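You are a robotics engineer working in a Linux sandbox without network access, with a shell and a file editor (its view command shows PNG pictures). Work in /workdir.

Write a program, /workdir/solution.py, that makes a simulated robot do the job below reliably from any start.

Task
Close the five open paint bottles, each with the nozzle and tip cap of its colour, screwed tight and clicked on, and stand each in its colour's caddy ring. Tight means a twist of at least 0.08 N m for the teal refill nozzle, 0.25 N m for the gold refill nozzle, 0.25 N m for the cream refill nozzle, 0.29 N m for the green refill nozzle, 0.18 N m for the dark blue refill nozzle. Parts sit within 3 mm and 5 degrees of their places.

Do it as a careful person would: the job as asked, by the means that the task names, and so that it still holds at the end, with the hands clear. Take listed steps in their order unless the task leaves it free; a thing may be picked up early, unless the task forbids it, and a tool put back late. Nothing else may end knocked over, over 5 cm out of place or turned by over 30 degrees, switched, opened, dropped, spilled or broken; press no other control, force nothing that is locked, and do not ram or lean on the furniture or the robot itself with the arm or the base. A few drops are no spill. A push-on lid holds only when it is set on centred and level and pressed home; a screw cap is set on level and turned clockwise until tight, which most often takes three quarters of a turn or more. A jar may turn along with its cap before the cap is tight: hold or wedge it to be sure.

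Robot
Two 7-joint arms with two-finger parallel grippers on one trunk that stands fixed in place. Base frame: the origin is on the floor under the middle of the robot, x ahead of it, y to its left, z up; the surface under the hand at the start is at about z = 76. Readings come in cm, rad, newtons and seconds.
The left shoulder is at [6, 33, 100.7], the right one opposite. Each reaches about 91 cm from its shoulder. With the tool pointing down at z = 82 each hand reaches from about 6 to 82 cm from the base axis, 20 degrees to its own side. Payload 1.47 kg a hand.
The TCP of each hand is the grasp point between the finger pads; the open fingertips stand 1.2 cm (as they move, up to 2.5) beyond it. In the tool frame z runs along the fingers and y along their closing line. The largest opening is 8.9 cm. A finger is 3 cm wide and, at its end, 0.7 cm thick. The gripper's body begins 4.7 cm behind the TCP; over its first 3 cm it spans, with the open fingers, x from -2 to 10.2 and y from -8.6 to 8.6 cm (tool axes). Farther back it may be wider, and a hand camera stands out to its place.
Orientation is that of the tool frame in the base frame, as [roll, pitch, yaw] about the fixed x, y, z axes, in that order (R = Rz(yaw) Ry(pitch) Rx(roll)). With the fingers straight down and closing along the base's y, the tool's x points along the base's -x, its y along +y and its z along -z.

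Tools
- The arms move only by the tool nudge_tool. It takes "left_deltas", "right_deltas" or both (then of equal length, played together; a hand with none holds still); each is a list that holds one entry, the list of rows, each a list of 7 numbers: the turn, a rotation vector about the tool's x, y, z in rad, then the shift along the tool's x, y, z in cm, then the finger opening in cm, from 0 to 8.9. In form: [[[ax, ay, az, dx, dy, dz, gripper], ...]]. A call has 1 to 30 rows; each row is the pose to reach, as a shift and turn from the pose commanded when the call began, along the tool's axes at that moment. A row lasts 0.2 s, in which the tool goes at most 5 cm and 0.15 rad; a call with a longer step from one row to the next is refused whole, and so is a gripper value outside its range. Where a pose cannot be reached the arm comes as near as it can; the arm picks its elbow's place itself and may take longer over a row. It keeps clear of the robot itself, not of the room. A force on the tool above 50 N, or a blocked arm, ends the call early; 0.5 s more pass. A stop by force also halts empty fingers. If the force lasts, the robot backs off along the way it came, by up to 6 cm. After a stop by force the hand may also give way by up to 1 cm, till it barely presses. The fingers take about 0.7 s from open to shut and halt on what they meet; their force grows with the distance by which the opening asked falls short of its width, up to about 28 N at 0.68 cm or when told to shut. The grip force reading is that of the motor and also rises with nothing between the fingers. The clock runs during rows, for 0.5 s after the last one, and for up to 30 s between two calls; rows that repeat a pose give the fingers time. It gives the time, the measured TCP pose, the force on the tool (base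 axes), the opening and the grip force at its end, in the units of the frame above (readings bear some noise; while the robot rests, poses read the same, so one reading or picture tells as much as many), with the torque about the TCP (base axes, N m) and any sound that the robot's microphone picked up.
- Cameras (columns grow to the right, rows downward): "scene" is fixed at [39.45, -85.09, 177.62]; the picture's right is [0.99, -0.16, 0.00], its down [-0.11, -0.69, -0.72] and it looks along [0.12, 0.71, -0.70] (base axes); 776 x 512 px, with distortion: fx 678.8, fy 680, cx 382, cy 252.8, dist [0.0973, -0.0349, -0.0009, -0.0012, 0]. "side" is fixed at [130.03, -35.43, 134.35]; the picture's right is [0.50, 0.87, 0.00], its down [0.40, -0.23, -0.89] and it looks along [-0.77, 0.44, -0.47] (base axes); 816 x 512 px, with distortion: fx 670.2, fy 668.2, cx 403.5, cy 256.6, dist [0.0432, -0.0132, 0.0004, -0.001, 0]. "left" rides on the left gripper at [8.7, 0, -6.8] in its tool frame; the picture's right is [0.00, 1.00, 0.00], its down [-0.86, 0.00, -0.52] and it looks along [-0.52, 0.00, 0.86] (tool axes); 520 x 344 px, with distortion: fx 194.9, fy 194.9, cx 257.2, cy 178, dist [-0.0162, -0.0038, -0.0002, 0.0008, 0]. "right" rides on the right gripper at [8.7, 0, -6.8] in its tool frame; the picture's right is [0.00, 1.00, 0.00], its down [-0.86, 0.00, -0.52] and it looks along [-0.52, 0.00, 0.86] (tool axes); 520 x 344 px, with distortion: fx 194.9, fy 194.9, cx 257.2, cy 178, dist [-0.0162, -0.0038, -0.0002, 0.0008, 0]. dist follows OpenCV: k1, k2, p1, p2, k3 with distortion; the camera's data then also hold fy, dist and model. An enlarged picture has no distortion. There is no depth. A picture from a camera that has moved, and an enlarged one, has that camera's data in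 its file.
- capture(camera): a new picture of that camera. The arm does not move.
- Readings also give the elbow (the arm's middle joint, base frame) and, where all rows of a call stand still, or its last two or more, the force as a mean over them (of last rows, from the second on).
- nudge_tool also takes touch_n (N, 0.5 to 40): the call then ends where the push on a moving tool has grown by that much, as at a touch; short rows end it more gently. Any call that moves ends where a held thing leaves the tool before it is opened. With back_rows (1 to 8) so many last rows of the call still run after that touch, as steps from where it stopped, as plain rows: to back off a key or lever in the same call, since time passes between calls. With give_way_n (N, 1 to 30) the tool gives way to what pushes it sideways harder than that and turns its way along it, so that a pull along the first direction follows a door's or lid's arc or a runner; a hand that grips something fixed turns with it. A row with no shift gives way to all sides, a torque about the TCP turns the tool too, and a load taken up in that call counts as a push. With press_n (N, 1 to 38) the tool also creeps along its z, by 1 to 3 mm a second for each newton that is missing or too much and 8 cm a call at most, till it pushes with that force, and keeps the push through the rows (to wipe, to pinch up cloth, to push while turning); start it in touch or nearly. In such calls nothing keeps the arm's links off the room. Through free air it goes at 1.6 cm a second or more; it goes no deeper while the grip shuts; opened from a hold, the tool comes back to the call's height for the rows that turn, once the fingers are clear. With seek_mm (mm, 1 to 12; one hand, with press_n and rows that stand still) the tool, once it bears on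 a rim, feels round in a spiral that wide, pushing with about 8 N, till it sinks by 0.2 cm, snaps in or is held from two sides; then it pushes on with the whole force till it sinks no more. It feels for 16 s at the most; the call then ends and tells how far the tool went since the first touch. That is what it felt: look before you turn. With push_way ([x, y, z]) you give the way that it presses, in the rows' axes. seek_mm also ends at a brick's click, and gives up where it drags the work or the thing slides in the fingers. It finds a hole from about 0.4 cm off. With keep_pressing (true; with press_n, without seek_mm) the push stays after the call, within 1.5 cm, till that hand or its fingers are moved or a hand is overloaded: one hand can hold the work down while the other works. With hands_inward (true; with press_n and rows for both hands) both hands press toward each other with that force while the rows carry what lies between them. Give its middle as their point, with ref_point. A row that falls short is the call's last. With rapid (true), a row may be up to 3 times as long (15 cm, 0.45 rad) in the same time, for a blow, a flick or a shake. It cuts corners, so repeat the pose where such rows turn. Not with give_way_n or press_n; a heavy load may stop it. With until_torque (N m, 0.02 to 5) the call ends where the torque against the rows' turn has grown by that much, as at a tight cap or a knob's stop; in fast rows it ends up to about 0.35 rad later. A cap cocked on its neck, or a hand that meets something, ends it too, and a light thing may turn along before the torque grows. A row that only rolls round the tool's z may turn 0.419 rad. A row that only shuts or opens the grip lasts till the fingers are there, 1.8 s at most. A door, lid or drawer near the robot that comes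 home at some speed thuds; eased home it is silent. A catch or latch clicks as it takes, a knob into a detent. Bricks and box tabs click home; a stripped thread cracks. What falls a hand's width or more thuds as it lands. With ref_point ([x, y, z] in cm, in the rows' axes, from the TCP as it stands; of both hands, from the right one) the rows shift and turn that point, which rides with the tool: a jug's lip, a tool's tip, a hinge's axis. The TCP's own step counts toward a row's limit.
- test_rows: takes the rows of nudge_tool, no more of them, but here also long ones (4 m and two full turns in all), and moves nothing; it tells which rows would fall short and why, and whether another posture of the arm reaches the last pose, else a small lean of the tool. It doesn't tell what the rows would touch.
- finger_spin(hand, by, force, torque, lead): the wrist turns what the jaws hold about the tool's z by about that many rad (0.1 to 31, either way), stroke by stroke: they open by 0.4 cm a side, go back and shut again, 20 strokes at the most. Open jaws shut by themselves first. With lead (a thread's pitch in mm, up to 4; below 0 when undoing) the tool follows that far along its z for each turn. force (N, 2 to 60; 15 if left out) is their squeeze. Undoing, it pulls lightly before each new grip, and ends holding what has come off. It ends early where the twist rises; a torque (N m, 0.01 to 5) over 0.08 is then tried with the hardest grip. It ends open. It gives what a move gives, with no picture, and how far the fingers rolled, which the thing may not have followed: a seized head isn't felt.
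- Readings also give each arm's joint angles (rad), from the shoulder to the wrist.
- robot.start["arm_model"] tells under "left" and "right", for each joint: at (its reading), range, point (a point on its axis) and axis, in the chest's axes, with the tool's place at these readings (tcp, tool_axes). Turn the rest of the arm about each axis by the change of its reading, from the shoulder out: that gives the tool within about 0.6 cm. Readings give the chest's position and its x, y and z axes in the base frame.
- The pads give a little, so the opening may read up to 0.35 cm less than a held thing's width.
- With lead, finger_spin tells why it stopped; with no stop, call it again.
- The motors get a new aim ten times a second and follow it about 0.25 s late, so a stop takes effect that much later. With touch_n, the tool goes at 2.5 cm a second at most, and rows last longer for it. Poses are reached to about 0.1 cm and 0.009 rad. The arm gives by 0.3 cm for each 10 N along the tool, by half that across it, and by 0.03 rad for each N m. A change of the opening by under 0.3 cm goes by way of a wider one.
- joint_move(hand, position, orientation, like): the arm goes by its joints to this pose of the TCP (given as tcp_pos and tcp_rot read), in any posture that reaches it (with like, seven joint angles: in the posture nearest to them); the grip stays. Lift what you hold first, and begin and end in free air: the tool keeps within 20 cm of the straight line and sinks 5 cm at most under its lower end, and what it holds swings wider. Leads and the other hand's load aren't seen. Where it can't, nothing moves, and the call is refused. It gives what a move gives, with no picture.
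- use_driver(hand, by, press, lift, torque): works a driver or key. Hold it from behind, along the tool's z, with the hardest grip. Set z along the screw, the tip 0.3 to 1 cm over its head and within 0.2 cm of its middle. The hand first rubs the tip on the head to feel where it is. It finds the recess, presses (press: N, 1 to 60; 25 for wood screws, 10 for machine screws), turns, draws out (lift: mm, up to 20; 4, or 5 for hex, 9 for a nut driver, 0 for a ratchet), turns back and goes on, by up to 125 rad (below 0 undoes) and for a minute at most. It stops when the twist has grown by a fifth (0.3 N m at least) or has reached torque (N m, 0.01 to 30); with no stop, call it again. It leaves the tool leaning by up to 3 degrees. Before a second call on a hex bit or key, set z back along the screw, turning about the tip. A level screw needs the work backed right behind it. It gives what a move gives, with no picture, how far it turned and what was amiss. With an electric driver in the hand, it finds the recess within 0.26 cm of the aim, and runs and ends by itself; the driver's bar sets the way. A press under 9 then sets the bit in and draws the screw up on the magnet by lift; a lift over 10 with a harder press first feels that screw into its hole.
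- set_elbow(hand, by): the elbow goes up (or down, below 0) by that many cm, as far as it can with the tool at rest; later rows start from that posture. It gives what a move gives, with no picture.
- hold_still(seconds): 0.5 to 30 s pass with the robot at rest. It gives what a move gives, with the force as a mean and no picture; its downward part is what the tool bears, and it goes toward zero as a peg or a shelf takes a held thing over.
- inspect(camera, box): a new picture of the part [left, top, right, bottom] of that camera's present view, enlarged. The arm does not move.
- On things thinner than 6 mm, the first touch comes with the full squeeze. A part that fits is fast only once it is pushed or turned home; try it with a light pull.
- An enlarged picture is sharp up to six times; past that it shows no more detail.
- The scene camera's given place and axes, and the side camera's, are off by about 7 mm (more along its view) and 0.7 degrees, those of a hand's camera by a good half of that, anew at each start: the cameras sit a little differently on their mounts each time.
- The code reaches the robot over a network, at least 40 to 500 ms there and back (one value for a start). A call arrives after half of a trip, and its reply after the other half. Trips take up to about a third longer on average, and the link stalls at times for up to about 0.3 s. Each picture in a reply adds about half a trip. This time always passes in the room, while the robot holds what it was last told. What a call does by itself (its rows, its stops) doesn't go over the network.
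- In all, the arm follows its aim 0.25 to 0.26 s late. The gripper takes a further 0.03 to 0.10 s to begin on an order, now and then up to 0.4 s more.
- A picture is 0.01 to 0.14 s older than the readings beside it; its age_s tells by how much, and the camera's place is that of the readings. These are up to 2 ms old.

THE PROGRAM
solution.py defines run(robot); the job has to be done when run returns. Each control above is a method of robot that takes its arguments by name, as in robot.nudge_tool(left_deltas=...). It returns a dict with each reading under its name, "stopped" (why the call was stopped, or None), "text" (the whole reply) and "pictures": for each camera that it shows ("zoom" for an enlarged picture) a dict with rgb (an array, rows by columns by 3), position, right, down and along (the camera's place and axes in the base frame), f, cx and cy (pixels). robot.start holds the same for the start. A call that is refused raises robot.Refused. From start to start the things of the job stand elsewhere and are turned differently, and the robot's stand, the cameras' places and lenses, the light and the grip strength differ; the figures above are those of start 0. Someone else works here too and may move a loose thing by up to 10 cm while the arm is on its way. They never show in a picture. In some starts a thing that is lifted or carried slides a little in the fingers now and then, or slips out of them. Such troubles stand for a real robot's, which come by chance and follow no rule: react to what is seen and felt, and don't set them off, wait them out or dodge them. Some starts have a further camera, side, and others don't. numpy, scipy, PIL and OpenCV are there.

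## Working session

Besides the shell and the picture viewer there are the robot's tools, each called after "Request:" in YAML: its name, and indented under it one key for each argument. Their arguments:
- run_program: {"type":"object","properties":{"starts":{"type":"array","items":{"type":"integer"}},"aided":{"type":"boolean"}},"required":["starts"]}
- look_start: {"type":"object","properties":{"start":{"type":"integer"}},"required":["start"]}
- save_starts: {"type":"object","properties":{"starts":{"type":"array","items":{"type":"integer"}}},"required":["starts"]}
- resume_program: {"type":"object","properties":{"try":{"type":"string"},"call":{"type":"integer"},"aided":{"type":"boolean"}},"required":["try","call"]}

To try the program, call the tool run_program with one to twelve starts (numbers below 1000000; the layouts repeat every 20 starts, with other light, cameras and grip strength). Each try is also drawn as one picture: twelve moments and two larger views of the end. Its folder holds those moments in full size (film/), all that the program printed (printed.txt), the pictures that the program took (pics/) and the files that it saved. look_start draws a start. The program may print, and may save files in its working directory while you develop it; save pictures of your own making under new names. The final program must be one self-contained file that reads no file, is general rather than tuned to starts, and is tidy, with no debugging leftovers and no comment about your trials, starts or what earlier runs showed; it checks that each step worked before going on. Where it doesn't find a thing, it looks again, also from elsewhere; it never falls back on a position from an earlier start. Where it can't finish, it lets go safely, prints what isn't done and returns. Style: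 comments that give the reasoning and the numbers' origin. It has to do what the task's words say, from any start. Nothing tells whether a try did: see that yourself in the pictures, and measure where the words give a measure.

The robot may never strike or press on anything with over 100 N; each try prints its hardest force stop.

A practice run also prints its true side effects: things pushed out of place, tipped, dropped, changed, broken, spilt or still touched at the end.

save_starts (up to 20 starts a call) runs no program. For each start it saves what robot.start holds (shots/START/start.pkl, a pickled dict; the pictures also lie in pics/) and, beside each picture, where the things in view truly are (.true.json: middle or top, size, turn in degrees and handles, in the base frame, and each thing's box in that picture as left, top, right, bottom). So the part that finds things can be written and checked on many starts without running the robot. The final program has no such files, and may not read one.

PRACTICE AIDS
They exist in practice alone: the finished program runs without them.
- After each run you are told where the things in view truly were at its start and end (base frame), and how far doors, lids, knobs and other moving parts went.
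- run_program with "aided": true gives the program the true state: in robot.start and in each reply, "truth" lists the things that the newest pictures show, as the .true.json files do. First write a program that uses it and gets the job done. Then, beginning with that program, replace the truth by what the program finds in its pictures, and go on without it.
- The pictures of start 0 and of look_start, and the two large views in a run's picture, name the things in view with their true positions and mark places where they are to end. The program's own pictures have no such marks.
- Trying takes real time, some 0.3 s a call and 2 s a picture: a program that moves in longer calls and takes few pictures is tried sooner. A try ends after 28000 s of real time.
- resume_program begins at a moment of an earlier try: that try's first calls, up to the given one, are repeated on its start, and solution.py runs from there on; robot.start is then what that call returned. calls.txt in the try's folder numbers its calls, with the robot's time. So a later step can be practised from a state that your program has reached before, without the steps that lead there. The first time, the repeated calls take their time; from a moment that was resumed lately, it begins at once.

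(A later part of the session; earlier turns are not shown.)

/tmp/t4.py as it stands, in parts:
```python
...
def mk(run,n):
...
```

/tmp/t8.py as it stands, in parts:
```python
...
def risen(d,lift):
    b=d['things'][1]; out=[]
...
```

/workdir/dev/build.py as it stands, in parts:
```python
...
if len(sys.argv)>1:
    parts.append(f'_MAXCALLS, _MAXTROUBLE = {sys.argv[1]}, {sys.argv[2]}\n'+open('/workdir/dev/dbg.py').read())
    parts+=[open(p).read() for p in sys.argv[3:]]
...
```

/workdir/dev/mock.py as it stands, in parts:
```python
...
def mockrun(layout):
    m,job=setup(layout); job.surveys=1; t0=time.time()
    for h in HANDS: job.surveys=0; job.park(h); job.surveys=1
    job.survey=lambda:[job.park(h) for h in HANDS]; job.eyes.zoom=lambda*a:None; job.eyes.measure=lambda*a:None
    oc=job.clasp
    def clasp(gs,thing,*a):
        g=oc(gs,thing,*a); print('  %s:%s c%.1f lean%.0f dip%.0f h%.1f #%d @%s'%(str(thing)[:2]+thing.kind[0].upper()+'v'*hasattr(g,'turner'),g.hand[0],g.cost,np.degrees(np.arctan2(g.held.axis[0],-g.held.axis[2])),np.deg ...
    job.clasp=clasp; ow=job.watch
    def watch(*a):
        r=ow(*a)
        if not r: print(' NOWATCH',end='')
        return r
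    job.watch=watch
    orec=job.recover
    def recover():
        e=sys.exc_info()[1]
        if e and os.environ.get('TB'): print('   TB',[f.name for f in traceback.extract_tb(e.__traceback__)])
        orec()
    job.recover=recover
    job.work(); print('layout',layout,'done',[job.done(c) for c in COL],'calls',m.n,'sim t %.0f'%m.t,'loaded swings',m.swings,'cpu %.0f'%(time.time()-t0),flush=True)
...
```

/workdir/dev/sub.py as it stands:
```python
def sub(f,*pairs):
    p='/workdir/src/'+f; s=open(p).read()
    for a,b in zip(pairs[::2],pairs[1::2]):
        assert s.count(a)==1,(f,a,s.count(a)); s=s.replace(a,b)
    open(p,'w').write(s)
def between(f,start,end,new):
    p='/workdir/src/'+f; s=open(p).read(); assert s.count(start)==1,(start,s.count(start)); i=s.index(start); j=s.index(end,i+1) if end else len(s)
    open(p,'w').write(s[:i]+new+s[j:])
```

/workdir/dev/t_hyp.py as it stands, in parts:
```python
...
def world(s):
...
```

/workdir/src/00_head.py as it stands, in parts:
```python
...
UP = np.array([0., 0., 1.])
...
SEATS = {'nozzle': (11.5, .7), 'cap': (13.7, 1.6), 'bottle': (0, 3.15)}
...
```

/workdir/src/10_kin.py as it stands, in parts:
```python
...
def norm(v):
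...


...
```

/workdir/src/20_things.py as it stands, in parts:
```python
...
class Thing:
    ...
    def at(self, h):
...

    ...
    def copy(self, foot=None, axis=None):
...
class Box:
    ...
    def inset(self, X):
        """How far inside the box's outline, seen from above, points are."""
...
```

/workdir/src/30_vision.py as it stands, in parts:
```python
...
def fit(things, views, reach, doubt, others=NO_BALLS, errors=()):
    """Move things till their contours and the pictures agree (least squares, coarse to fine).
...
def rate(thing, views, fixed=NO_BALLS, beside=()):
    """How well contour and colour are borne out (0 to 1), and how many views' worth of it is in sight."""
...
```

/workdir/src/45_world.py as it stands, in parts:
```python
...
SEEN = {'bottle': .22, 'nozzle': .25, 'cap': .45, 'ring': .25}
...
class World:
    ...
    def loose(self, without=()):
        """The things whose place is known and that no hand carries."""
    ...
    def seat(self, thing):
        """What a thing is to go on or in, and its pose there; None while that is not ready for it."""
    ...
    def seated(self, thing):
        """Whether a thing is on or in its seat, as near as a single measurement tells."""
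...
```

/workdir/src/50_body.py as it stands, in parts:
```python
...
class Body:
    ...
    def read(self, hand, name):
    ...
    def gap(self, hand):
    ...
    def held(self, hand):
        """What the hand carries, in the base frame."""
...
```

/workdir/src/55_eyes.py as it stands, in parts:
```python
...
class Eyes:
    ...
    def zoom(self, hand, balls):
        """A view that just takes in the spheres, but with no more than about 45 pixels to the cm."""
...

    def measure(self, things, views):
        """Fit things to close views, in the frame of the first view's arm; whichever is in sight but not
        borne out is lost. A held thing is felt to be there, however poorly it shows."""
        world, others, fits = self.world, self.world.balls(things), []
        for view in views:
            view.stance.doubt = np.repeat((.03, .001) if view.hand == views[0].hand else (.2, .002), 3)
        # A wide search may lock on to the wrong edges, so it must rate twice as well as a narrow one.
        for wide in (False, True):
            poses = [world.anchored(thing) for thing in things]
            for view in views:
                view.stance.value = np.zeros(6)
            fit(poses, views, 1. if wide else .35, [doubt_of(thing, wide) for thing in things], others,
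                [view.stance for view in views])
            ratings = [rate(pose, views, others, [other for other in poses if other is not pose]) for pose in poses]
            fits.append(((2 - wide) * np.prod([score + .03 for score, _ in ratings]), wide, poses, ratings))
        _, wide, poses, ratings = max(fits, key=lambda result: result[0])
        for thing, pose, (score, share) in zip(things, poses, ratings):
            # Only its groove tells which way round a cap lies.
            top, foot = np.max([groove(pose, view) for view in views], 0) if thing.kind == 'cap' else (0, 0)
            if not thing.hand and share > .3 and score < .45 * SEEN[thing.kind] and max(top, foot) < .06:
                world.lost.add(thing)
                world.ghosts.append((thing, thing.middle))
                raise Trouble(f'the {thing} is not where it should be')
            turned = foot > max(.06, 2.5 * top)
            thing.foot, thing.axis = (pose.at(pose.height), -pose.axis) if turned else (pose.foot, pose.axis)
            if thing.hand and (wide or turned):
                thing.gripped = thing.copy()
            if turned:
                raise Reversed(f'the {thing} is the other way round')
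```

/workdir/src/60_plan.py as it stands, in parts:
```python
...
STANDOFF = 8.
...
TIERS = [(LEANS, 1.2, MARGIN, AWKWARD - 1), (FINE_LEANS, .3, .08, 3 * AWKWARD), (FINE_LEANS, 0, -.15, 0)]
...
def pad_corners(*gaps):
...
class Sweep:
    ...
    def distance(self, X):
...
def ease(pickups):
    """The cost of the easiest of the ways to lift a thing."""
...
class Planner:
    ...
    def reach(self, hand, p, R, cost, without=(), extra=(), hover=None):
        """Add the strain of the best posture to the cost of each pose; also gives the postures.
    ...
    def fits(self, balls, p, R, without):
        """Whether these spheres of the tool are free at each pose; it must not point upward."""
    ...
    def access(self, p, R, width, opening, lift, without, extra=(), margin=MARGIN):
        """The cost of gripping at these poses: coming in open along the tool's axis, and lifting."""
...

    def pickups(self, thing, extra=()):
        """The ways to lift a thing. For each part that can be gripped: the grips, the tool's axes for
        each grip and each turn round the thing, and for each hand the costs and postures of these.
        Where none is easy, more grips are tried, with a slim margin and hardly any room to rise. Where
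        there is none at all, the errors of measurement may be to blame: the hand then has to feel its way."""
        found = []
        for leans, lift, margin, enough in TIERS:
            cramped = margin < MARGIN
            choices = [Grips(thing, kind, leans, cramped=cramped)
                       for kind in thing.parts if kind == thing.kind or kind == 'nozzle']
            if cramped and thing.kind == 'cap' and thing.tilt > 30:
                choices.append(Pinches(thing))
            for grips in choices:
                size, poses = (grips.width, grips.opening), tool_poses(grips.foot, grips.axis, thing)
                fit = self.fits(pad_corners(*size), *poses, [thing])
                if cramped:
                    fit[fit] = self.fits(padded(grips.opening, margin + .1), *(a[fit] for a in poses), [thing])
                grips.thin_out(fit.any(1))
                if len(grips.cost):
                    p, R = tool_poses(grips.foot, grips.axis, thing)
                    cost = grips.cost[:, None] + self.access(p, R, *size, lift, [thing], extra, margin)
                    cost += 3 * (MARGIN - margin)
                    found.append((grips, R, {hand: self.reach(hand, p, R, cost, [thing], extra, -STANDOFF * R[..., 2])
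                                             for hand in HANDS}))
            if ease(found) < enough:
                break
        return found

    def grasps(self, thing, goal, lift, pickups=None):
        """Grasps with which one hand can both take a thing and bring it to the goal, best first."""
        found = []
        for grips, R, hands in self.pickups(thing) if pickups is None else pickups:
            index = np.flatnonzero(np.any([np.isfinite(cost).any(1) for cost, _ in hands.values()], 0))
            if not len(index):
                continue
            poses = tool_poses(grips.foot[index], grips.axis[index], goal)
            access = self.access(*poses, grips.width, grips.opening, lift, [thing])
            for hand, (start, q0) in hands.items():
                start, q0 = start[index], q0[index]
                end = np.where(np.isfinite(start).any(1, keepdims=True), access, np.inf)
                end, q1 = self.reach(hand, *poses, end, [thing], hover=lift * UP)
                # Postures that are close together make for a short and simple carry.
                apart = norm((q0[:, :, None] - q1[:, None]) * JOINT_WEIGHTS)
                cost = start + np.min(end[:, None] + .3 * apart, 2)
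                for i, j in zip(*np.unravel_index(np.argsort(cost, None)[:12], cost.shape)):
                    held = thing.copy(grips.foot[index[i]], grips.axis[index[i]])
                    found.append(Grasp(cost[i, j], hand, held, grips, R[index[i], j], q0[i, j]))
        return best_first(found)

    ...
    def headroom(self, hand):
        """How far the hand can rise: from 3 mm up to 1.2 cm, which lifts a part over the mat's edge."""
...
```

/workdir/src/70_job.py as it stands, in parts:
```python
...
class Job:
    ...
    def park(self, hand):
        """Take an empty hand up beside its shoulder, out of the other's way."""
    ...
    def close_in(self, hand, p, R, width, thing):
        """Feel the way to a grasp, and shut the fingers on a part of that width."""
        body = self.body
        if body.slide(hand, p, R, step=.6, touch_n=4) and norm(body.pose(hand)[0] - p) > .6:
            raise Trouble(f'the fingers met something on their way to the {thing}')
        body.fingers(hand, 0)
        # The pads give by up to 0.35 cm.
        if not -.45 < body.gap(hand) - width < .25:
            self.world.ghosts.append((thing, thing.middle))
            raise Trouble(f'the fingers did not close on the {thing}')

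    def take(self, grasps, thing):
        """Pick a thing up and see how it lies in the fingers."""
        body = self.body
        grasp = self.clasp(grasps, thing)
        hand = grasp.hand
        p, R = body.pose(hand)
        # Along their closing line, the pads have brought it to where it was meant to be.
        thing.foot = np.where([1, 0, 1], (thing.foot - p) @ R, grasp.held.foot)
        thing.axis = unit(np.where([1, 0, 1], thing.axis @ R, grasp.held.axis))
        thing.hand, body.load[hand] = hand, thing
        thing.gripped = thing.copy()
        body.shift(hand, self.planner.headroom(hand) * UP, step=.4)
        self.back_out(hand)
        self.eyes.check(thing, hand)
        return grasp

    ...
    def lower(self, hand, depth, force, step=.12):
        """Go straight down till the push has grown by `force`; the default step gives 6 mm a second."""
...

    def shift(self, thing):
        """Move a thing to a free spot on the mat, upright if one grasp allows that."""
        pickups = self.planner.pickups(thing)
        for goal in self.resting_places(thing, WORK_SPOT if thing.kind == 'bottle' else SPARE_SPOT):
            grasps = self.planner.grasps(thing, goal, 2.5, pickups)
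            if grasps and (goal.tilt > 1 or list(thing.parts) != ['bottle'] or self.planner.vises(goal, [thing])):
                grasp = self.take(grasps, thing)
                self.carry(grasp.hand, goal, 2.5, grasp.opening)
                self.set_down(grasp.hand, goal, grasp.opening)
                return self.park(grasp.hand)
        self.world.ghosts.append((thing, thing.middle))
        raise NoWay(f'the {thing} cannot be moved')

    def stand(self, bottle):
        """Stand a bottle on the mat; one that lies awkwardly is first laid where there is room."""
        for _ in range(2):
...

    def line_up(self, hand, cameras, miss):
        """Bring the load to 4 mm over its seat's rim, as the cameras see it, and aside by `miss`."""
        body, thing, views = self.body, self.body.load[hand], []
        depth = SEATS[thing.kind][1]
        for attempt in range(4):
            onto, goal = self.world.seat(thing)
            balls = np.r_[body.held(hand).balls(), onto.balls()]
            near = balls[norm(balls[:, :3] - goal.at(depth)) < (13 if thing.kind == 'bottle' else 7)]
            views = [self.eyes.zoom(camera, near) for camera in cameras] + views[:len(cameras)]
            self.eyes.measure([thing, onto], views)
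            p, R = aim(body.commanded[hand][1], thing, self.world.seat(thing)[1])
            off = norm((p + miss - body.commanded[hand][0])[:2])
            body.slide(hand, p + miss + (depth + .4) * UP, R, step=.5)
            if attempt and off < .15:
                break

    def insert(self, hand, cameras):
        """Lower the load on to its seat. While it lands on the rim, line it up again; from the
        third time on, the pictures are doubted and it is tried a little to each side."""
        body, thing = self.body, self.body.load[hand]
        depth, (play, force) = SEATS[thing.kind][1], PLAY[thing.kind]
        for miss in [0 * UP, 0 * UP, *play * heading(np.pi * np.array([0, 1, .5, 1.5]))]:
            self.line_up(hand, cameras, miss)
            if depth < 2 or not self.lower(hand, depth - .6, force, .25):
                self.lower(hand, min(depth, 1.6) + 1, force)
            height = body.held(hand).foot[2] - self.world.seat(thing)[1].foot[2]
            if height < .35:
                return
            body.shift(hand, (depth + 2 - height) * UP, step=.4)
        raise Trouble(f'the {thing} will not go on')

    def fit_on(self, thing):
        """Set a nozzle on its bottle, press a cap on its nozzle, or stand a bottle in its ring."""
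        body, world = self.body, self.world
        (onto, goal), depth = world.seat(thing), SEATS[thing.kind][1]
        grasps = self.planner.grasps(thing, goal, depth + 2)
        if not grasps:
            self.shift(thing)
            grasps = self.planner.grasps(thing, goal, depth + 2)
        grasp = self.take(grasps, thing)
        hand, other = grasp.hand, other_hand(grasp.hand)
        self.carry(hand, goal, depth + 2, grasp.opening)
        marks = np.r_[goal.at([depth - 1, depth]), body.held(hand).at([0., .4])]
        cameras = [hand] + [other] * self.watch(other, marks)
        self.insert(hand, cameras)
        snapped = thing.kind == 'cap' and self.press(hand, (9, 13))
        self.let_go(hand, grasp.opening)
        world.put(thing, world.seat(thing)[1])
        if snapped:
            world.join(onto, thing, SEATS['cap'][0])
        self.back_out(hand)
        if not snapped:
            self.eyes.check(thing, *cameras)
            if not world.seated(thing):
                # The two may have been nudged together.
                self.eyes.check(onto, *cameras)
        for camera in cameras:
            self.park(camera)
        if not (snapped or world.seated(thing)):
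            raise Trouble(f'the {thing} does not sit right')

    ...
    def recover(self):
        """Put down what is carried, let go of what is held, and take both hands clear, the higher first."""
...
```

```bash
cd /workdir && sed -n 1205,1285p runs/021_start625/log.txt | cut -c1-200; grep -h "touch_n': 3} " runs/0{16,20,21}_*/log.txt | wc -l
```

```text
    #1061 t1864 nudge r 3r [ 0.   0.   0.   0.   0.  -1.5  0. ] {'touch_n': 8} -> [37.69  5.73 87.44] F [-0.2, 0.4, 0.3] T -0.03 g 4.39 q7 -2.48  
   M78 dark blue bottle moved [-0.1   0.03 -0.2 ] turn 0.3 rate 0.18/0.8 err [0.13 0.08 0.14] tilt 0.4/1 age 0
   grasp right cost 0.6 lean 0 dip 0 h 7.9
  > carry right dark blue bottle 2.5 6.880000000000001 (3519)
   #1063 t1866 nudge r 3r [ 0.   -0.   -0.    0.03 -0.07 -1.64  0.  ]  -> [37.72  5.75 89.1 ] F [0.0, 0.6, 0.0] T -0.01 g 4.39 q7 -2.496  
   #1064 t1871 nudge r 24r [ -0.01   0.     0.53  11.48 -24.99   0.1    0.  ]  -> [ 47.19 -20.04  88.94] F [-0.1, -0.3, 0.0] T -0.01 g 4.39 q7 -2.492  
   #1065 t1874 nudge r 10r [  0.    -0.    -0.   -10.02   0.43   1.93   0.  ]  -> [ 56.84 -17.08  86.98] F [0.1, -0.2, -0.7] T -0.01 g 4.39 q7 -2.539  
  > set_down right dark blue bottle 6.880000000000001 (3528)
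   M79 dark blue bottle moved [ 0.04  0.02 -0.01] turn 0.3 rate 0.15/0.8 err [0.14 0.06 0.19] tilt 0.3/0 age 0
   #1067 t1876 nudge r 6r [-0.    0.01  0.   -0.08  0.    1.68  0.  ] {'touch_n': 4} -> [ 56.91 -17.02  85.29] F [0.8, -0.5, 0.1] T -0.02 g 4.39 q7 -2.529  
   #1068 t1878 nudge r 17r [ 0.    0.    0.   -0.01 -0.01  2.    0.  ] {'touch_n': 2.5} -> [ 56.89 -17.02  84.74] F [-0.3, -0.7, 0.1] T 0.02 g 4.39 q7 -2.524 stopped in row 7 (right hand): the force o
     #   off commanded [-0.01  0.01  1.39]
   > let_go right 6.880000000000001 (3533)
    #1069 t1879 nudge r 1r [0.   0.   0.   0.   0.   0.   6.88]  -> [ 56.9  -17.03  84.74] F [-0.2, 0.7, 0.2] T 0.0 g 6.85 q7 -2.531  
   > back_out right (3534)
    #1070 t1883 nudge r 9r [ 0.    0.    0.   -0.03 -0.03 -6.    6.88] {'touch_n': 8} -> [ 56.97 -17.07  90.76] F [0.8, -0.6, -0.4] T 0.06 g 6.85 q7 -2.58  
   M80 dark blue bottle moved [0.11 0.05 0.05] turn 0.0 rate 0.15/1.0 err [0.34 0.08 0.02] tilt 0.0/0 age 0
  > park right (3537)
   #1072 t1885 nudge r 5r [-0.    0.    0.    0.04  0.11 -9.35  6.88]  -> [ 56.99 -17.06 100.08] F [-0.1, 0.8, -0.8] T 0.0 g 6.85 q7 -2.649  
   #1073 t1888 joint r   -> [ 23.99 -44.02 111.99] F [-0.9, 0.3, -1.2] T -0.01 g 6.85 q7 -0.176  
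 > fit_on dark blue nozzle (3541)
  > take dark blue nozzle (3541)
   > clasp dark blue nozzle (3541)
    #1074 t1890 nudge r 1r [0.   0.   0.   0.   0.   0.   4.26]  -> [ 24.   -44.03 112.04] F [0.0, 0.1, 0.5] T -0.02 g 4.27 q7 -0.176  
    #1075 t1894 nudge r 15r [ -0.    -0.     0.49  24.96 -12.33  24.49   4.26]  -> [ 51.48 -39.56  87.52] F [0.5, 0.1, 0.2] T -0.01 g 4.27 q7 0.668  
    M81 dark blue nozzle moved [ 0.2  -0.07 -0.05] turn 0.0 rate 0.62/1.0 err [ 0.24 -0.2   0.75] tilt 0.0/0 age 0
    #1077 t1895 nudge r 2r [ 0.   -0.   -0.    0.15 -0.02  0.93  4.26]  -> [ 51.59 -39.6   86.58] F [-0.6, -0.3, 0.0] T -0.01 g 4.27 q7 0.674  
    #1078 t1899 nudge r 13r [ 0.    0.   -0.    0.02  0.01  6.99  4.26] {'touch_n': 4} -> [ 51.61 -39.73  79.6 ] F [0.4, 0.2, 0.1] T -0.01 g 4.27 q7 0.721  
    #1079 t1900 nudge r 1r [0. 0. 0. 0. 0. 0. 0.]  -> [ 51.63 -39.73  79.63] F [0.3, 0.0, -0.3] T 0.0 g 2.48 q7 0.719  
    grasp right cost 1.6 lean 0 dip 0 h 2.7
   #1080 t1902 nudge r 5r [ 0.   0.   0.  -0.   0.  -1.2  0. ]  -> [ 51.55 -39.72  80.86] F [-1.0, 0.1, -0.8] T 0.02 g 2.48 q7 0.709  
   > back_out right (3552)
    #1081 t1903 nudge r 3r [ 0.   0.   0.   0.  -0.  -1.5  0. ] {'touch_n': 8} -> [ 51.56 -39.71  82.29] F [-0.6, 0.1, -0.5] T -0.01 g 2.48 q7 0.698  
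   M82 dark blue nozzle moved [-0.05  0.03  0.33] turn 3.7 rate 0.66/0.8 err [ 0.2  -0.2   0.43] tilt 3.7/1 age 0
   grasp right cost 1.6 lean 0 dip 0 h 2.7
  > carry right dark blue nozzle 2.7 4.26 (3554)
   #1083 t1909 nudge r 23r [  0.02   0.06  -0.51 -15.65 -16.68 -11.89   0.  ]  -> [ 52.29 -16.86  94.26] F [0.3, -0.5, -0.1] T 0.0 g 2.48 q7 0.672  
   #1084 t1911 nudge r 5r [-0.    0.    0.    4.52 -1.27  0.31  0.  ]  -> [ 57.02 -16.89  94.23] F [0.7, 0.0, -0.5] T 0.01 g 2.48 q7 0.698  
  > watch left (3561)
   #1085 t1916 nudge l 23r [-0.66 -0.9  -1.15 17.7  54.93 15.86  2.92]  -> [57.16 -3.25 96.08] F [-0.1, 0.6, 0.2] T 0.0 g 2.97 q7 1.169  
  > insert right (3566)
   > line_up right (3566)
    M83 dark blue nozzle moved [-0.01 -0.01 -0.01] turn 0.9 rate 0.44/0.8 0.01/0.3 err [ 0.2  -0.05  0.44] tilt 1.2/4 age 0
    M83 dark blue bottle moved [-0.2  -0.12 -0.07] turn 0.0 rate 0.26/0.9 0.25/0.7 err [ 0.14 -0.03 -0.05] tilt 0.0/0 age 0
    #1088 t1919 nudge r 5r [-0.   -0.02 -0.   -0.25  0.17  1.64  0.  ]  -> [ 56.74 -17.03  92.53] F [0.4, 0.0, -0.5] T -0.01 g 2.48 q7 0.71  
    M84 dark blue nozzle moved [0.01 0.01 0.01] turn 0.5 rate 0.37/0.8 0.06/0.3 0.44/0.8 0.01/0.3 err [ 0.22 -0.04  0.47] tilt 0.5/3 age 0
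    M84 dark blue bottle moved [ 0.02 -0.03 -0.05] turn 0.0 rate 0.17/0.8 0.28/0.7 0.24/0.9 0.40/0.7 err [ 0.15 -0.07 -0.1 ] tilt 0.0/0 age 0
    #1091 t1920 nudge r 2r [ 0.   -0.01  0.    0.07  0.03  0.07  0.  ]  -> [ 56.89 -17.06  92.57] F [-0.5, 0.2, 0.1] T -0.01 g 2.48 q7 0.703  
   #1092 t1923 nudge r 15r [ 0.    0.    0.   -0.07  0.01  1.7   0.  ] {'touch_n': 3} -> [ 56.91 -17.08  92.04] F [-0.6, -0.7, 0.1] T 0.0 g 2.48 q7 0.707 stopped in row 7 (right hand): the force on th
     #   off commanded [ 0.03 -0.02  1.23]
   #1093 t1925 nudge r 7r [ 0.    0.    0.    0.08 -0.02 -2.04  0.  ]  -> [ 56.89 -17.08  94.09] F [0.6, 0.2, 0.3] T -0.03 g 2.48 q7 0.693  
   > line_up right (3577)
    M85 dark blue nozzle moved [ 0.02  0.   -0.01] turn 1.0 rate 0.35/0.8 0.07/0.3 err [ 0.28 -0.13  0.53] tilt 1.0/2 age 0
    M85 dark blue bottle moved [ 0.16 -0.05  0.04] turn 0.0 rate 0.12/0.9 0.04/0.8 err [ 0.11 -0.02 -2.16] tilt 0.0/2 age 0
    #1096 t1927 nudge r 5r [-0.01  0.02 -0.    0.03 -0.04  1.57  0.  ]  -> [ 56.99 -17.1   92.46] F [0.8, -0.3, 0.5] T 0.02 g 2.48 q7 0.717  
    M86 dark blue nozzle moved [ 0.06 -0.   -0.03] turn 0.2 rate 0.34/0.8 0.17/0.3 0.33/0.8 0.03/0.3 err [ 0.34 -0.15  0.54] tilt 0.1/3 age 0
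    M86 dark blue bottle moved [ 0.12 -0.05 -0.05] turn 0.0 rate 0.15/0.8 0.30/0.7 0.11/0.9 0.10/0.7 err [ 0.03  0.03 -0.61] tilt 0.0/3 age 0
    #1099 t1929 nudge r 2r [0.   0.   0.   0.08 0.03 0.08 0.  ]  -> [ 57.09 -17.15  92.46] F [-0.6, -0.4, -0.9] T 0.0 g 2.48 q7 0.716  
   #1100 t1931 nudge r 15r [ 0.   0.   0.  -0.1  0.   1.7  0. ] {'touch_n': 3} -> [ 57.09 -17.1   92.06] F [-0.4, -1.3, 0.5] T 0.02 g 2.48 q7 0.721 stopped in row 6 (right hand): the force on the tool
     #   off commanded [0.01 0.02 1.32]
   #1101 t1932 nudge r 6r [ 0.    0.    0.    0.12 -0.   -1.97  0.  ]  -> [ 57.07 -17.09  94.01] F [-0.5, -0.1, 0.5] T 0.01 g 2.48 q7 0.707  
   > line_up right (3587)
    M87 dark blue nozzle moved [ 0.09 -0.   -0.07] turn 1.1 rate 0.36/0.8 0.00/0.0 err [ 0.4  -0.19  0.58] tilt 1.0/3 age 0
    M87 dark blue bottle moved [ 0.15 -0.08  0.04] turn 0.0 rate 0.14/0.9 0.03/0.8 err [ 0.08 -0.04 -2.07] tilt 0.0/3 age 0
    #1104 t1935 nudge r 5r [-0.   -0.02  0.    0.14 -0.01  1.65  0.  ]  -> [ 57.32 -17.12  92.33] F [-0.6, 0.6, 0.2] T -0.03 g 2.48 q7 0.714  
    M88 dark blue nozzle moved [-0.22  0.01  0.19] turn 0.5 rate 0.34/0.8 0.28/0.3 0.36/0.8 0.16/0.3 err [ 0.27 -0.06  0.4 ] tilt 0.6/2 age 0
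    M88 dark blue bottle moved [ 0.06 -0.03  0.06] turn 0.0 rate 0.13/0.8 0.35/0.6 0.14/0.9 0.27/0.8 err [ 0.04 -0.07 -0.3 ] tilt 0.0/2 age 0
    #1107 t1937 nudge r 2r [ 0.    0.01  0.    0.25  0.04 -0.27  0.  ]  -> [ 57.5  -17.22  92.69] F [0.9, -1.0, -0.3] T -0.03 g 2.48 q7 0.703  
    M89 dark blue nozzle moved [-0. -0. -0.] turn 0.3 rate 0.32/0.8 0.22/0.3 0.34/0.8 0.24/0.3 err [ 0.23 -0.04  0.48] tilt 0.1/2 age 0
    M89 dark blue bottle moved [ 0.19 -0.04 -0.03] turn 0.0 rate 0.18/0.8 0.19/0.7 0.14/0.8 0.41/0.6 err [ 0.03 -0.11 -0.73] tilt 0.0/2 age 0
    #1110 t1938 nudge r 2r [-0.   -0.   -0.    0.24 -0.01  0.07  0.  ]  -> [ 57.68 -17.29  92.54] F [-0.1, -0.6, -0.6] T -0.02 g 2.48 q7 0.702  
    M90 dark blue nozzle moved [ 0.11 -0.   -0.09] turn 0.4 rate 0.34/0.8 0.01/0.3 0.32/0.8 0.05/0.3 err [ 0.35 -0.16  0.5 ] tilt 0.5/2 age 0
    M90 dark blue bottle moved [ 0.26 -0.05 -0.05] turn 0.0 rate 0.14/0.8 0.22/0.7 0.11/0.8 0.07/0.7 err [ 0.09 -0.06 -0.68] tilt 0.0/2 age 0
    #1113 t1940 nudge r 2r [-0.    0.01 -0.    0.12 -0.05  0.11  0.  ]  -> [ 57.92 -17.29  92.53] F [0.6, 0.0, -0.9] T 0.0 g 2.48 q7 0.709  
   #1114 t1942 nudge r 15r [ 0.    0.    0.   -0.09  0.01  1.7   0.  ] {'touch_n': 3} -> [ 57.92 -17.27  92.06] F [0.2, -0.5, 0.9] T -0.02 g 2.48 q7 0.71 stopped in row 7 (right hand): the force on th
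     #   off commanded [0.04 0.01 1.27]
   #1115 t1944 nudge r 7r [ 0.    0.    0.    0.11 -0.01 -2.02  0.  ]  -> [ 57.86 -17.27  94.06] F [-0.8, 0.0, 0.3] T -0.03 g 2.48 q7 0.698  
   > line_up right (3604)
    M91 dark blue nozzle moved [ 0.14 -0.   -0.11] turn 1.6 rate 0.33/0.8 0.00/0.0 err [ 0.45 -0.17  0.61] tilt 1.7/3 age 0
    M91 dark blue bottle moved [0.25 0.01 0.01] turn 0.0 rate 0.13/0.9 0.03/0.7 err [ 0.14 -0.05 -2.07] tilt 0.0/3 age 0
    #1118 t1946 nudge r 5r [-0.   -0.03 -0.   -0.28  0.05  1.65  0.  ]  -> [ 57.67 -17.26  92.38] F [-0.2, 0.7, -0.9] T 0.0 g 2.48 q7 0.698  
351
```

```bash
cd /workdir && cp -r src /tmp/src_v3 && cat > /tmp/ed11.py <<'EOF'
import sys; sys.path.insert(0,'/workdir/dev')
from sub import *
sub('55_eyes.py',
'''            if not thing.hand and share > .3 and score < .45 * SEEN[thing.kind] and max(top, foot) < .06:
                world.lost.add(thing)
''','''            if not thing.hand and score < .45 * SEEN[thing.kind] and max(top, foot) < .06:
                # A thing that is mostly hidden is neither measured nor missed.
                if share < .45:
                    continue
                world.lost.add(thing)
''',
'''    def measure(self, things, views):
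''','''    def risen(self, thing, lift, views, load):
        """Whether a thing under a hand's load fits the views clearly better `lift` higher up than where it stood."""
        others, scores = np.r_[self.world.balls([thing]), load.balls()], []
        for pose in thing.copy(), thing.copy(thing.foot + lift * UP):
            fit([pose], views, .35, [.3, .3, .1, .03, .03, .03], others)
            scores.append(rate(pose, views, others)[0])
        return scores[1] > 1.25 * scores[0] + .02

    def measure(self, things, views):
''')
sub('70_job.py',
'''        # The pads give by up to 0.35 cm.
        if not -.45 < body.gap(hand) - width < .25:''','''        # The opening reads a part's width to about 0.15 cm; twice that off, it is something else.
        if abs(body.gap(hand) - width) > .3:''',
'''        body.shift(hand, self.planner.headroom(hand) * UP, step=.4)
''','''        body.shift(hand, self.planner.headroom(hand) * UP, step=.4, touch_n=6)
''',
'''    def line_up(self, hand, cameras, miss):''','''    def close_ups(self, hand, cameras):
        """Views of the place where the load is to meet its seat."""
        load = self.body.held(hand)
        onto, goal = self.world.seat(load)
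        balls = np.r_[load.balls(), onto.balls()]
        near = norm(balls[:, :3] - goal.at(SEATS[load.kind][1])) < (13 if load.kind == 'bottle' else 7)
        return [self.eyes.zoom(camera, balls[near]) for camera in cameras]

    def line_up(self, hand, cameras, miss):''',
'''            onto, goal = self.world.seat(thing)
            balls = np.r_[body.held(hand).balls(), onto.balls()]
            near = balls[norm(balls[:, :3] - goal.at(depth)) < (13 if thing.kind == 'bottle' else 7)]
            views = [self.eyes.zoom(camera, near) for camera in cameras] + views[:len(cameras)]
            self.eyes.measure([thing, onto], views)
''','''            views = self.close_ups(hand, cameras) + views[:len(cameras)]
            self.eyes.measure([thing, self.world.seat(thing)[0]], views)
''',
'''            height = body.held(hand).foot[2] - self.world.seat(thing)[1].foot[2]
            if height < .35:
                return
            body.shift(hand, (depth + 2 - height) * UP, step=.4)
''','''            onto, goal = self.world.seat(thing)
            height = body.held(hand).foot[2] - goal.foot[2]
            if height < .35:
                return
            lift = depth + 2 - height
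            body.shift(hand, lift * UP, step=.4)
            # A part that has slid in the fingers may be on after all. It then brings the bottle up with it.
            if onto.kind == 'bottle' and self.eyes.risen(onto, lift, self.close_ups(hand, cameras), body.held(hand)):
                self.lower(hand, lift + 1, force)
                return
''',
'''    def shift(self, thing):
        """Move a thing to a free spot on the mat, upright if one grasp allows that."""
''','''    def shift(self, thing, neighbours=2):
        """Move a thing to a free spot on the mat, upright if one grasp allows that. If it is shut in,
        up to so many of its neighbours are moved first."""
''',
'''                return self.park(grasp.hand)
        self.world.ghosts.append((thing, thing.middle))
''','''                return self.park(grasp.hand)
        if blocker := neighbours and self.planner.blocker(thing, ease(pickups)):
            self.shift(blocker, 0)
            return self.shift(thing, neighbours - 1)
        self.world.ghosts.append((thing, thing.middle))
''',
'''                        self.shift(thing)
                    self.recover()''','''                        self.shift(thing, 0)
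                    self.recover()''')
EOF
python /tmp/ed11.py; grep -n "g 0\.\|g 1\.\|g 2\.\|g 4\." runs/0{14,15,16,20,21}_*/log.txt | grep "1r \[0. 0. 0. 0. 0. 0. 0.\]" | sed 's/.* g \([0-9.]*\) q7.*/\1/' | sort -n | uniq -c | tr '\n' ';' | tr -s ' '
```

```text
 17 0.0; 5 0.01; 4 0.02; 1 0.03; 1 0.04; 1 0.69; 1 0.85; 3 1.19; 5 1.2; 19 1.21; 23 1.22; 66 1.23; 66 1.24; 61 1.25; 25 1.26; 8 1.27; 7 1.28; 2 1.29; 1 2.4; 10 2.41; 20 2.42; 39 2.43; 60 2.44; 56 2.45; 99 2.46; 133 2.47; 173 2.48; 140 2.49; 71 2.5; 38 2.51; 26 2.52; 6 2.53; 9 2.54; 3 2.55; 1 2.58; 1 4.24; 4 4.25; 7 4.26; 19 4.27; 28 4.28; 28 4.29; 29 4.3; 33 4.31; 36 4.32; 40 4.33; 44 4.34; 50 4.35; 64 4.36; 64 4.37; 37 4.38; 39 4.39; 45 4.4; 34 4.41; 16 4.42; 5 4.43;
```

```bash
cd /workdir && cat > /tmp/ed12.py <<'EOF'
import sys; sys.path.insert(0,'/workdir/dev')
from sub import *
sub('60_plan.py',
'''    def pickups(self, thing, extra=()):''','''    def pickups(self, thing, extra=(), without=()):''',
'''        found = []
        for leans, lift, margin, enough in TIERS:''','''        found, without = [], [thing, *without]
        for leans, lift, margin, enough in TIERS:''',
'''self.fits(pad_corners(*size), *poses, [thing])''','''self.fits(pad_corners(*size), *poses, without)''',
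'''*(a[fit] for a in poses), [thing])''','''*(a[fit] for a in poses), without)''',
'''self.access(p, R, *size, lift, [thing], extra, margin)''','''self.access(p, R, *size, lift, without, extra, margin)''',
'''self.reach(hand, p, R, cost, [thing], extra, -STANDOFF''','''self.reach(hand, p, R, cost, without, extra, -STANDOFF''',
'''    def grasps(self, thing, goal, lift, pickups=None):''','''    def blocker(self, thing, now):
        """The neighbour to take away so that lifting a thing costs clearly less than `now`, or None.
        If it takes several, the nearest comes first. A bottle with a loose part on it has to stay."""
        others = [other for other in self.world.loose([thing]) if other.kind != 'ring']
        busy = [other.colour for other in others if other.kind != 'bottle' and self.world.seated(other)]
        near = sorted((other for other in others if other.colour not in busy and other.distance(thing.middle) < 20),
                      key=lambda other: other.distance(thing.middle) - other.height / 2)[:4]
        costs = [ease(self.pickups(thing, without=[other])) for other in near]
        if near and (min(costs) < now - .5 or ease(self.pickups(thing, without=near)) < now - .5):
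            return near[np.argmin(costs)]
        return None

    def grasps(self, thing, goal, lift, pickups=None):''')
sub('70_job.py',
'''    def shift(self, thing, neighbours=2):''','''    def shift(self, thing, neighbours=3):''',
'''        body, world = self.body, self.world
        (onto, goal), depth = world.seat(thing), SEATS[thing.kind][1]
        grasps = self.planner.grasps(thing, goal, depth + 2)
        if not grasps:
            self.shift(thing)
            grasps = self.planner.grasps(thing, goal, depth + 2)
        grasp = self.take(grasps, thing)
''','''        body, world, depth = self.body, self.world, SEATS[thing.kind][1]
        grasps = self.planner.grasps(thing, world.seat(thing)[1], depth + 2)
        if not grasps:
            self.shift(thing)
            grasps = self.planner.grasps(thing, world.seat(thing)[1], depth + 2)
        (onto, goal), grasp = world.seat(thing), self.take(grasps, thing)
''')
EOF
python /tmp/ed12.py; cat /tmp/t4.py; ls runs/021_start632; grep -n "TROUBLE" runs/021_start632/log.txt | cut -c1-160 | head -20; sed -i 's/job.eyes.measure=lambda\*a:None/job.eyes.measure=job.eyes.risen=lambda*a:None/' dev/mock.py
```

```text
exec(open('/workdir/dev/mock.py').read().split("if __name__")[0])
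import resource,tracemalloc
def mk(run,n):
    W=loadworld(f'/workdir/runs/{run}/world{n}.pkl'); m=Mock(int(run.split('start')[1])%20); job=m.job=Job(m); job.world=job.eyes.world=job.planner.world=W
    for h in HANDS: job.surveys=0; job.park(h)
    job.surveys=1; return m,job,W
if __name__=='__main__':
    m,job,W=mk('021_start629',1315); c=W.things['cap','green']; tracemalloc.start()
    t0=time.time(); pk=job.planner.pickups(c); print('pickups',ease(pk),[len(g.cost) for g,_,_ in pk],tracemalloc.get_traced_memory()[1]/1e6,time.time()-t0); tracemalloc.reset_peak()
    for goal in job.resting_places(c,SPARE_SPOT):
        t0=time.time(); g=job.planner.grasps(c,goal,2.5,pk); print(len(g),tracemalloc.get_traced_memory()[1]/1e6,time.time()-t0); tracemalloc.reset_peak()
calls.txt
film.png
log.txt
m
printed.txt
solution.py
survey1060.pkl
survey1143.pkl
survey1226.pkl
survey1331.pkl
survey1413.pkl
survey1505.pkl
survey1588.pkl
survey301.pkl
survey487.pkl
survey632.pkl
survey83.pkl
survey976.pkl
world1060.pkl
world1143.pkl
world1226.pkl
world1331.pkl
world1413.pkl
world1505.pkl
world1588.pkl
world301.pkl
world487.pkl
world632.pkl
world83.pkl
world976.pkl
253:    TROUBLE the fingers did not close on the dark blue nozzle
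471:     TROUBLE the cream nozzle is not where it should be
589:   TROUBLE the cream nozzle cannot be moved
646:   TROUBLE the gold nozzle slipped in the fingers
1094:   TROUBLE the cream nozzle cannot be moved
1155:   TROUBLE the cream nozzle cannot be moved
1218:   TROUBLE the cream nozzle cannot be moved
1280:   TROUBLE the cream nozzle cannot be moved
1376:   TROUBLE the cream nozzle cannot be moved
1439:   TROUBLE the cream nozzle cannot be moved
1508:     TROUBLE the fingers did not close on the cream nozzle
1574: TROUBLE the cream nozzle has not been found
1636:   TROUBLE the cream nozzle cannot be moved
```

```bash
cd /workdir && export OMP_NUM_THREADS=1 OPENBLAS_NUM_THREADS=1 && cp /tmp/t4.py dev/t4.py && cat > /tmp/t9.py <<'EOF'
exec(open('/workdir/dev/t4.py').read().split("\nif __name__")[0])
n=int(sys.argv[1]); del TIERS[n:]
def setup(l):
    m,job,W=mk('021_start632',1060); return m,job
mockrun(12); print(resource.getrusage(0).ru_maxrss/1e3)
EOF
(timeout 550 python /tmp/t9.py 2 > /tmp/o0 2>&1 & timeout 550 python /tmp/t9.py 3 > /tmp/o1 2>&1; wait); cat /tmp/o0 /tmp/o1
```

```text
cream: the cream nozzle cannot be moved.
cream: the cream nozzle cannot be moved.
cream: the cream nozzle cannot be moved.
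  crBv:l c0.9 lean0 dip0 h7.9 #0 @[69. 24.]cream: the cream nozzle cannot be moved.
cream: the cream nozzle cannot be moved.
cream: the cream nozzle cannot be moved.
cream: the cream nozzle cannot be moved.
cream: the cream nozzle cannot be moved.
cream: the cream nozzle cannot be moved.
cream: the cream nozzle cannot be moved.
layout 12 done [np.True_, np.True_, False, np.True_, np.True_] calls 17 sim t 38 loaded swings 0 cpu 12
348.72
cream: the cream nozzle cannot be moved.
cream: the cream nozzle cannot be moved.
cream: the cream nozzle cannot be moved.
  crBv:l c0.9 lean0 dip0 h7.9 #0 @[69. 24.]cream: the cream nozzle cannot be moved.
cream: the cream nozzle cannot be moved.
cream: the cream nozzle cannot be moved.
cream: the cream nozzle cannot be moved.
cream: the cream nozzle cannot be moved.
cream: the cream nozzle cannot be moved.
cream: the cream nozzle cannot be moved.
layout 12 done [np.True_, np.True_, False, np.True_, np.True_] calls 17 sim t 38 loaded swings 0 cpu 19
395.108
```

```bash
cd /workdir && export OMP_NUM_THREADS=1 OPENBLAS_NUM_THREADS=1 && cat > /tmp/t9b.py <<'EOF'
exec(open('/workdir/dev/t4.py').read().split("\nif __name__")[0])
for n in (83,301,487,632,976,1060):
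    m,job,W=mk('021_start632',n); c=W.things['nozzle','cream']
    if c in W.lost: print(n,'lost'); continue
    print(n,c.foot,c.axis,'board',W.board.middle,W.board.half,'inset %.1f'%W.board.inset(c.middle),'base %.1f'%W.base.inset(c.middle),'ease %.1f'%ease(job.planner.pickups(c)))
    others=[o for o in W.loose([c]) if o.kind!='ring' and o.distance(c.middle)<25]
    for o in others: print('    ',o,o.foot,'%.1f'%o.distance(c.middle),'%.1f'%ease(job.planner.pickups(c,without=[o])))
    print('    all %.1f'%ease(job.planner.pickups(c,without=others)))
    W.clutter=None; print('    all, no clutter %.1f'%ease(job.planner.pickups(c,without=others)),'%.1f'%ease(job.planner.pickups(c)))
EOF
timeout 550 python /tmp/t9b.py
```

```text
83 [ 75.08 -11.48  77.62] [ 0.92  0.18 -0.36] board [ 89.85 -11.92  83.07] [15.   55.19  1.65] inset 2.2 base -9.1 ease 3.7
     dark blue bottle [55.8  -7.48 76.8 ] 19.4 3.7
     gold nozzle [ 65.42 -33.38  76.8 ] 23.8 3.7
     green cap [56.6   1.26 76.8 ] 23.3 3.7
    all 3.7
    all, no clutter 3.7 3.7
301 [ 75.07 -11.48  77.64] [ 0.92  0.14 -0.36] board [ 89.96 -15.95  82.81] [15.   58.87  1.65] inset 2.0 base -9.1 ease 3.7
     teal bottle [64.46  6.88 78.  ] 20.4 3.7
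     dark blue bottle [55.79 -7.5  76.8 ] 19.4 3.7
     gold nozzle [ 65.41 -33.39  76.8 ] 23.8 3.7
     green cap [56.6   1.25 76.8 ] 23.3 3.7
    all 3.7
    all, no clutter 3.7 3.7
487 [ 75.06 -11.47  77.62] [ 0.92  0.15 -0.36] board [ 89.8  -12.11  83.15] [15.   55.45  1.65] inset 2.2 base -9.1 ease 3.5
     teal bottle [64.47  6.88 78.  ] 20.3 3.5
     dark blue bottle [55.81 -7.48 76.8 ] 19.4 3.5
     gold nozzle [ 65.41 -33.38  76.8 ] 23.8 3.5
    all 3.5
    all, no clutter 3.5 3.5
632 [ 75.01 -11.48  77.64] [ 0.92  0.16 -0.35] board [89.95 -4.34 82.88] [15.   46.9   1.65] inset 2.0 base -9.1 ease 99.0
     teal bottle [64.45  6.88 78.  ] 20.3 99.0
     green bottle [ 63.98 -11.21  78.  ] 11.3 3.5
     dark blue bottle [55.79 -7.49 76.8 ] 19.3 99.0
     gold nozzle [ 64.36 -33.41  76.8 ] 24.3 99.0
    all 3.5
    all, no clutter 3.5 99.0
976 [ 75.07 -11.5   77.66] [ 0.91  0.21 -0.36] board [ 89.9  -12.17  83.01] [15.   55.04  1.65] inset 2.1 base -9.1 ease 99.0
     teal bottle [64.46  6.85 78.  ] 20.2 99.0
     gold bottle [64.33  0.92 78.  ] 15.8 99.0
     green bottle [ 63.95 -11.22  78.  ] 11.4 99.0
     dark blue bottle [ 63.86 -17.23  78.  ] 12.9 99.0
    all 3.8
    all, no clutter 3.6 99.0
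1060 [ 76.37 -46.78  77.66] [ 0.44 -0.82 -0.36] board [ 89.94 -12.67  82.94] [15.   55.14  1.65] inset 2.4 base -27.6 ease 99.0
     cream cap [ 55.56 -38.33  76.8 ] 23.4 99.0
    all 99.0
    all, no clutter 99.0 99.0
```

View /workdir/runs/021_start632/film.png

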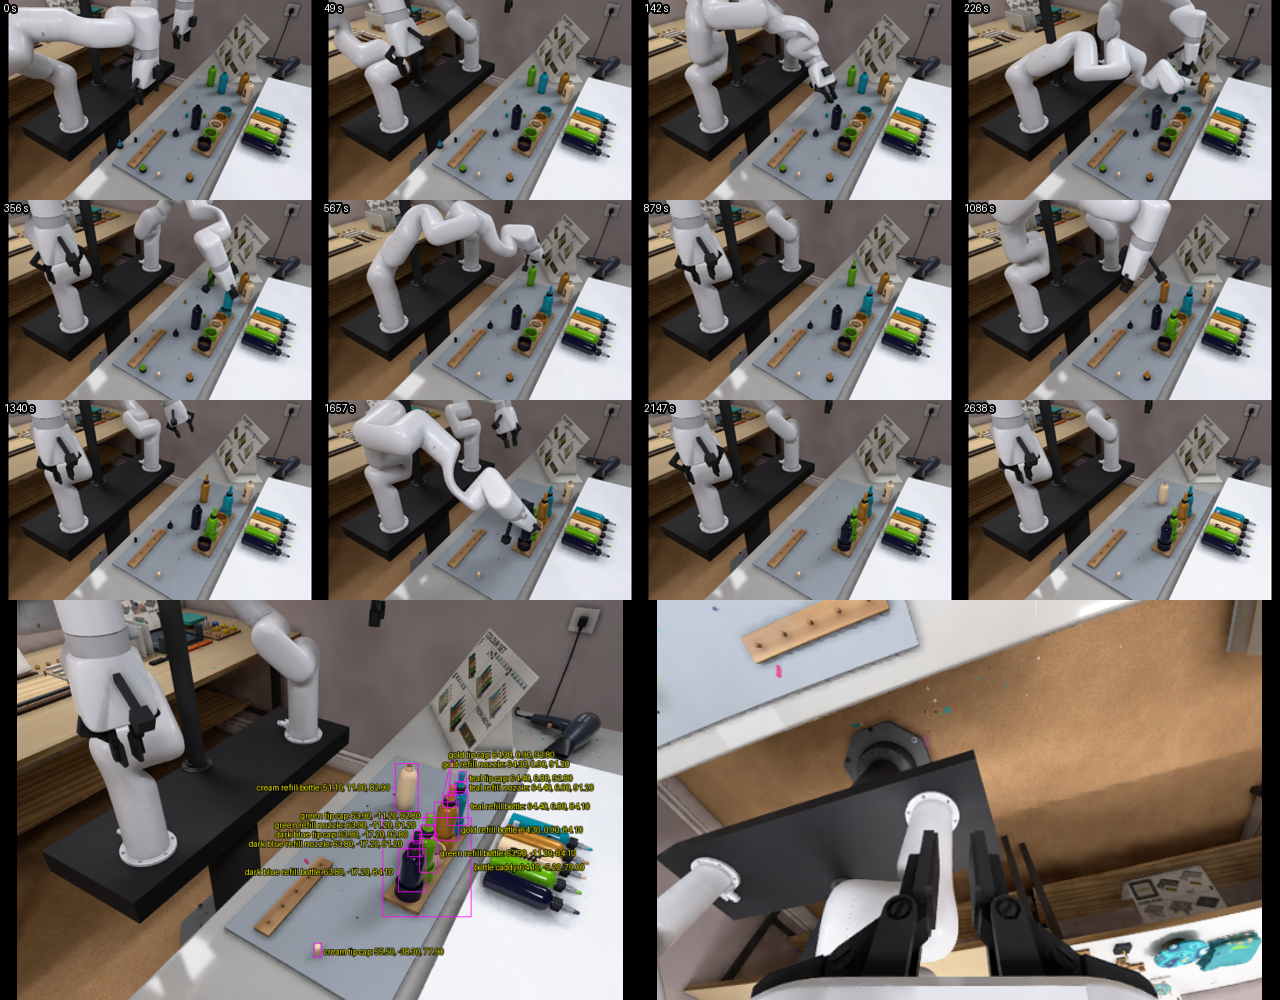

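```bash
cd /workdir && export OMP_NUM_THREADS=1 OPENBLAS_NUM_THREADS=1 && cat > /tmp/t9.py <<'EOF'
exec(open('/workdir/dev/t4.py').read().split("\nif __name__")[0])
n=int(sys.argv[1])
def setup(l):
    m,job,W=mk('021_start632',n); return m,job
mockrun(12); print(resource.getrusage(0).ru_maxrss/1e3)
EOF
(timeout 550 python /tmp/t9.py 976 > /tmp/o0 2>&1 & timeout 550 python /tmp/t9.py 632 > /tmp/o1 2>&1; wait); cat /tmp/o0 /tmp/o1
```

```text
  grBv:r c1.2 lean-30 dip30 h8.4 #0 @[ 64. -11.]
  daBv:r c0.7 lean-30 dip30 h8.4 #0 @[ 64. -17.]
  crNv:r c4.9 lean156 dip45 h-1.4 #0 @[ 75. -12.]cream: the right arm fell short.
While clearing up, the right arm fell short.
  grBv:l c1.0 lean-30 dip30 h8.4 #9 @[51. 11.]
 NOWATCH  daBv:r c0.9 lean-30 dip30 h8.4 #2 @[49. -3.]
  crNv:r c4.6 lean-90 dip21 h1.3 #0 @[ 50. -24.]  crBv:r c3.1 lean-68 dip68 h8.4 #0 @[69. 24.]  crCv:r c3.8 lean-45 dip45 h3.7 #0 @[ 56. -38.]  crBv:l c2.4 lean15 dip15 h14.2 #0 @[69. 24.]
layout 12 done [np.True_, np.True_, np.True_, np.True_, np.True_] calls 215 sim t 550 loaded swings 11 cpu 29
413.184
  goNv:r c1.9 lean0 dip0 h2.7 #0 @[ 64. -33.]  goBv:r c1.5 lean-68 dip68 h8.4 #0 @[51. 13.]  goCv:l c1.6 lean0 dip0 h3.3 #0 @[44.  6.]  goBv:r c1.4 lean-30 dip30 h8.4 #0 @[51. 13.]
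  daNv:r c1.7 lean0 dip0 h2.7 #0 @[ 46. -14.]  daBv:l c1.5 lean-68 dip68 h8.4 #0 @[56. -7.]  daCv:r c1.9 lean0 dip0 h3.3 #0 @[ 38. -29.]  daBv:r c1.0 lean-30 dip30 h8.4 #0 @[56. -7.]
  grBv:r c1.2 lean-30 dip30 h8.4 #0 @[ 64. -11.]
  daBv:r c0.7 lean-30 dip30 h8.4 #0 @[ 64. -17.]
  crNv:r c4.5 lean150 dip39 h-1.5 #0 @[ 75. -11.]cream: the right arm fell short.
While clearing up, the right arm fell short.
  grBv:r c0.7 lean-30 dip30 h8.4 #0 @[51. 11.]
  daBv:r c0.8 lean-30 dip30 h8.4 #0 @[49. -3.]
  crNv:r c4.8 lean90 dip21 h0.8 #0 @[ 51. -25.]cream: there is no way to carry the cream nozzle on.
  crBv:l c1.0 lean0 dip0 h7.9 #0 @[69. 24.]  crNv:r c3.7 lean90 dip21 h1.4 #0 @[ 50. -28.]  crBv:l c1.8 lean-68 dip68 h8.4 #0 @[51. 11.]  crCv:r c2.1 lean15 dip15 h3.6 #0 @[ 56. -38.]  crBv:r c2.0 lean0 dip0 h13.8 #0 @[51. 11.]
layout 12 done [np.True_, np.True_, np.True_, np.True_, np.True_] calls 420 sim t 1022 loaded swings 0 cpu 46
413.352
```

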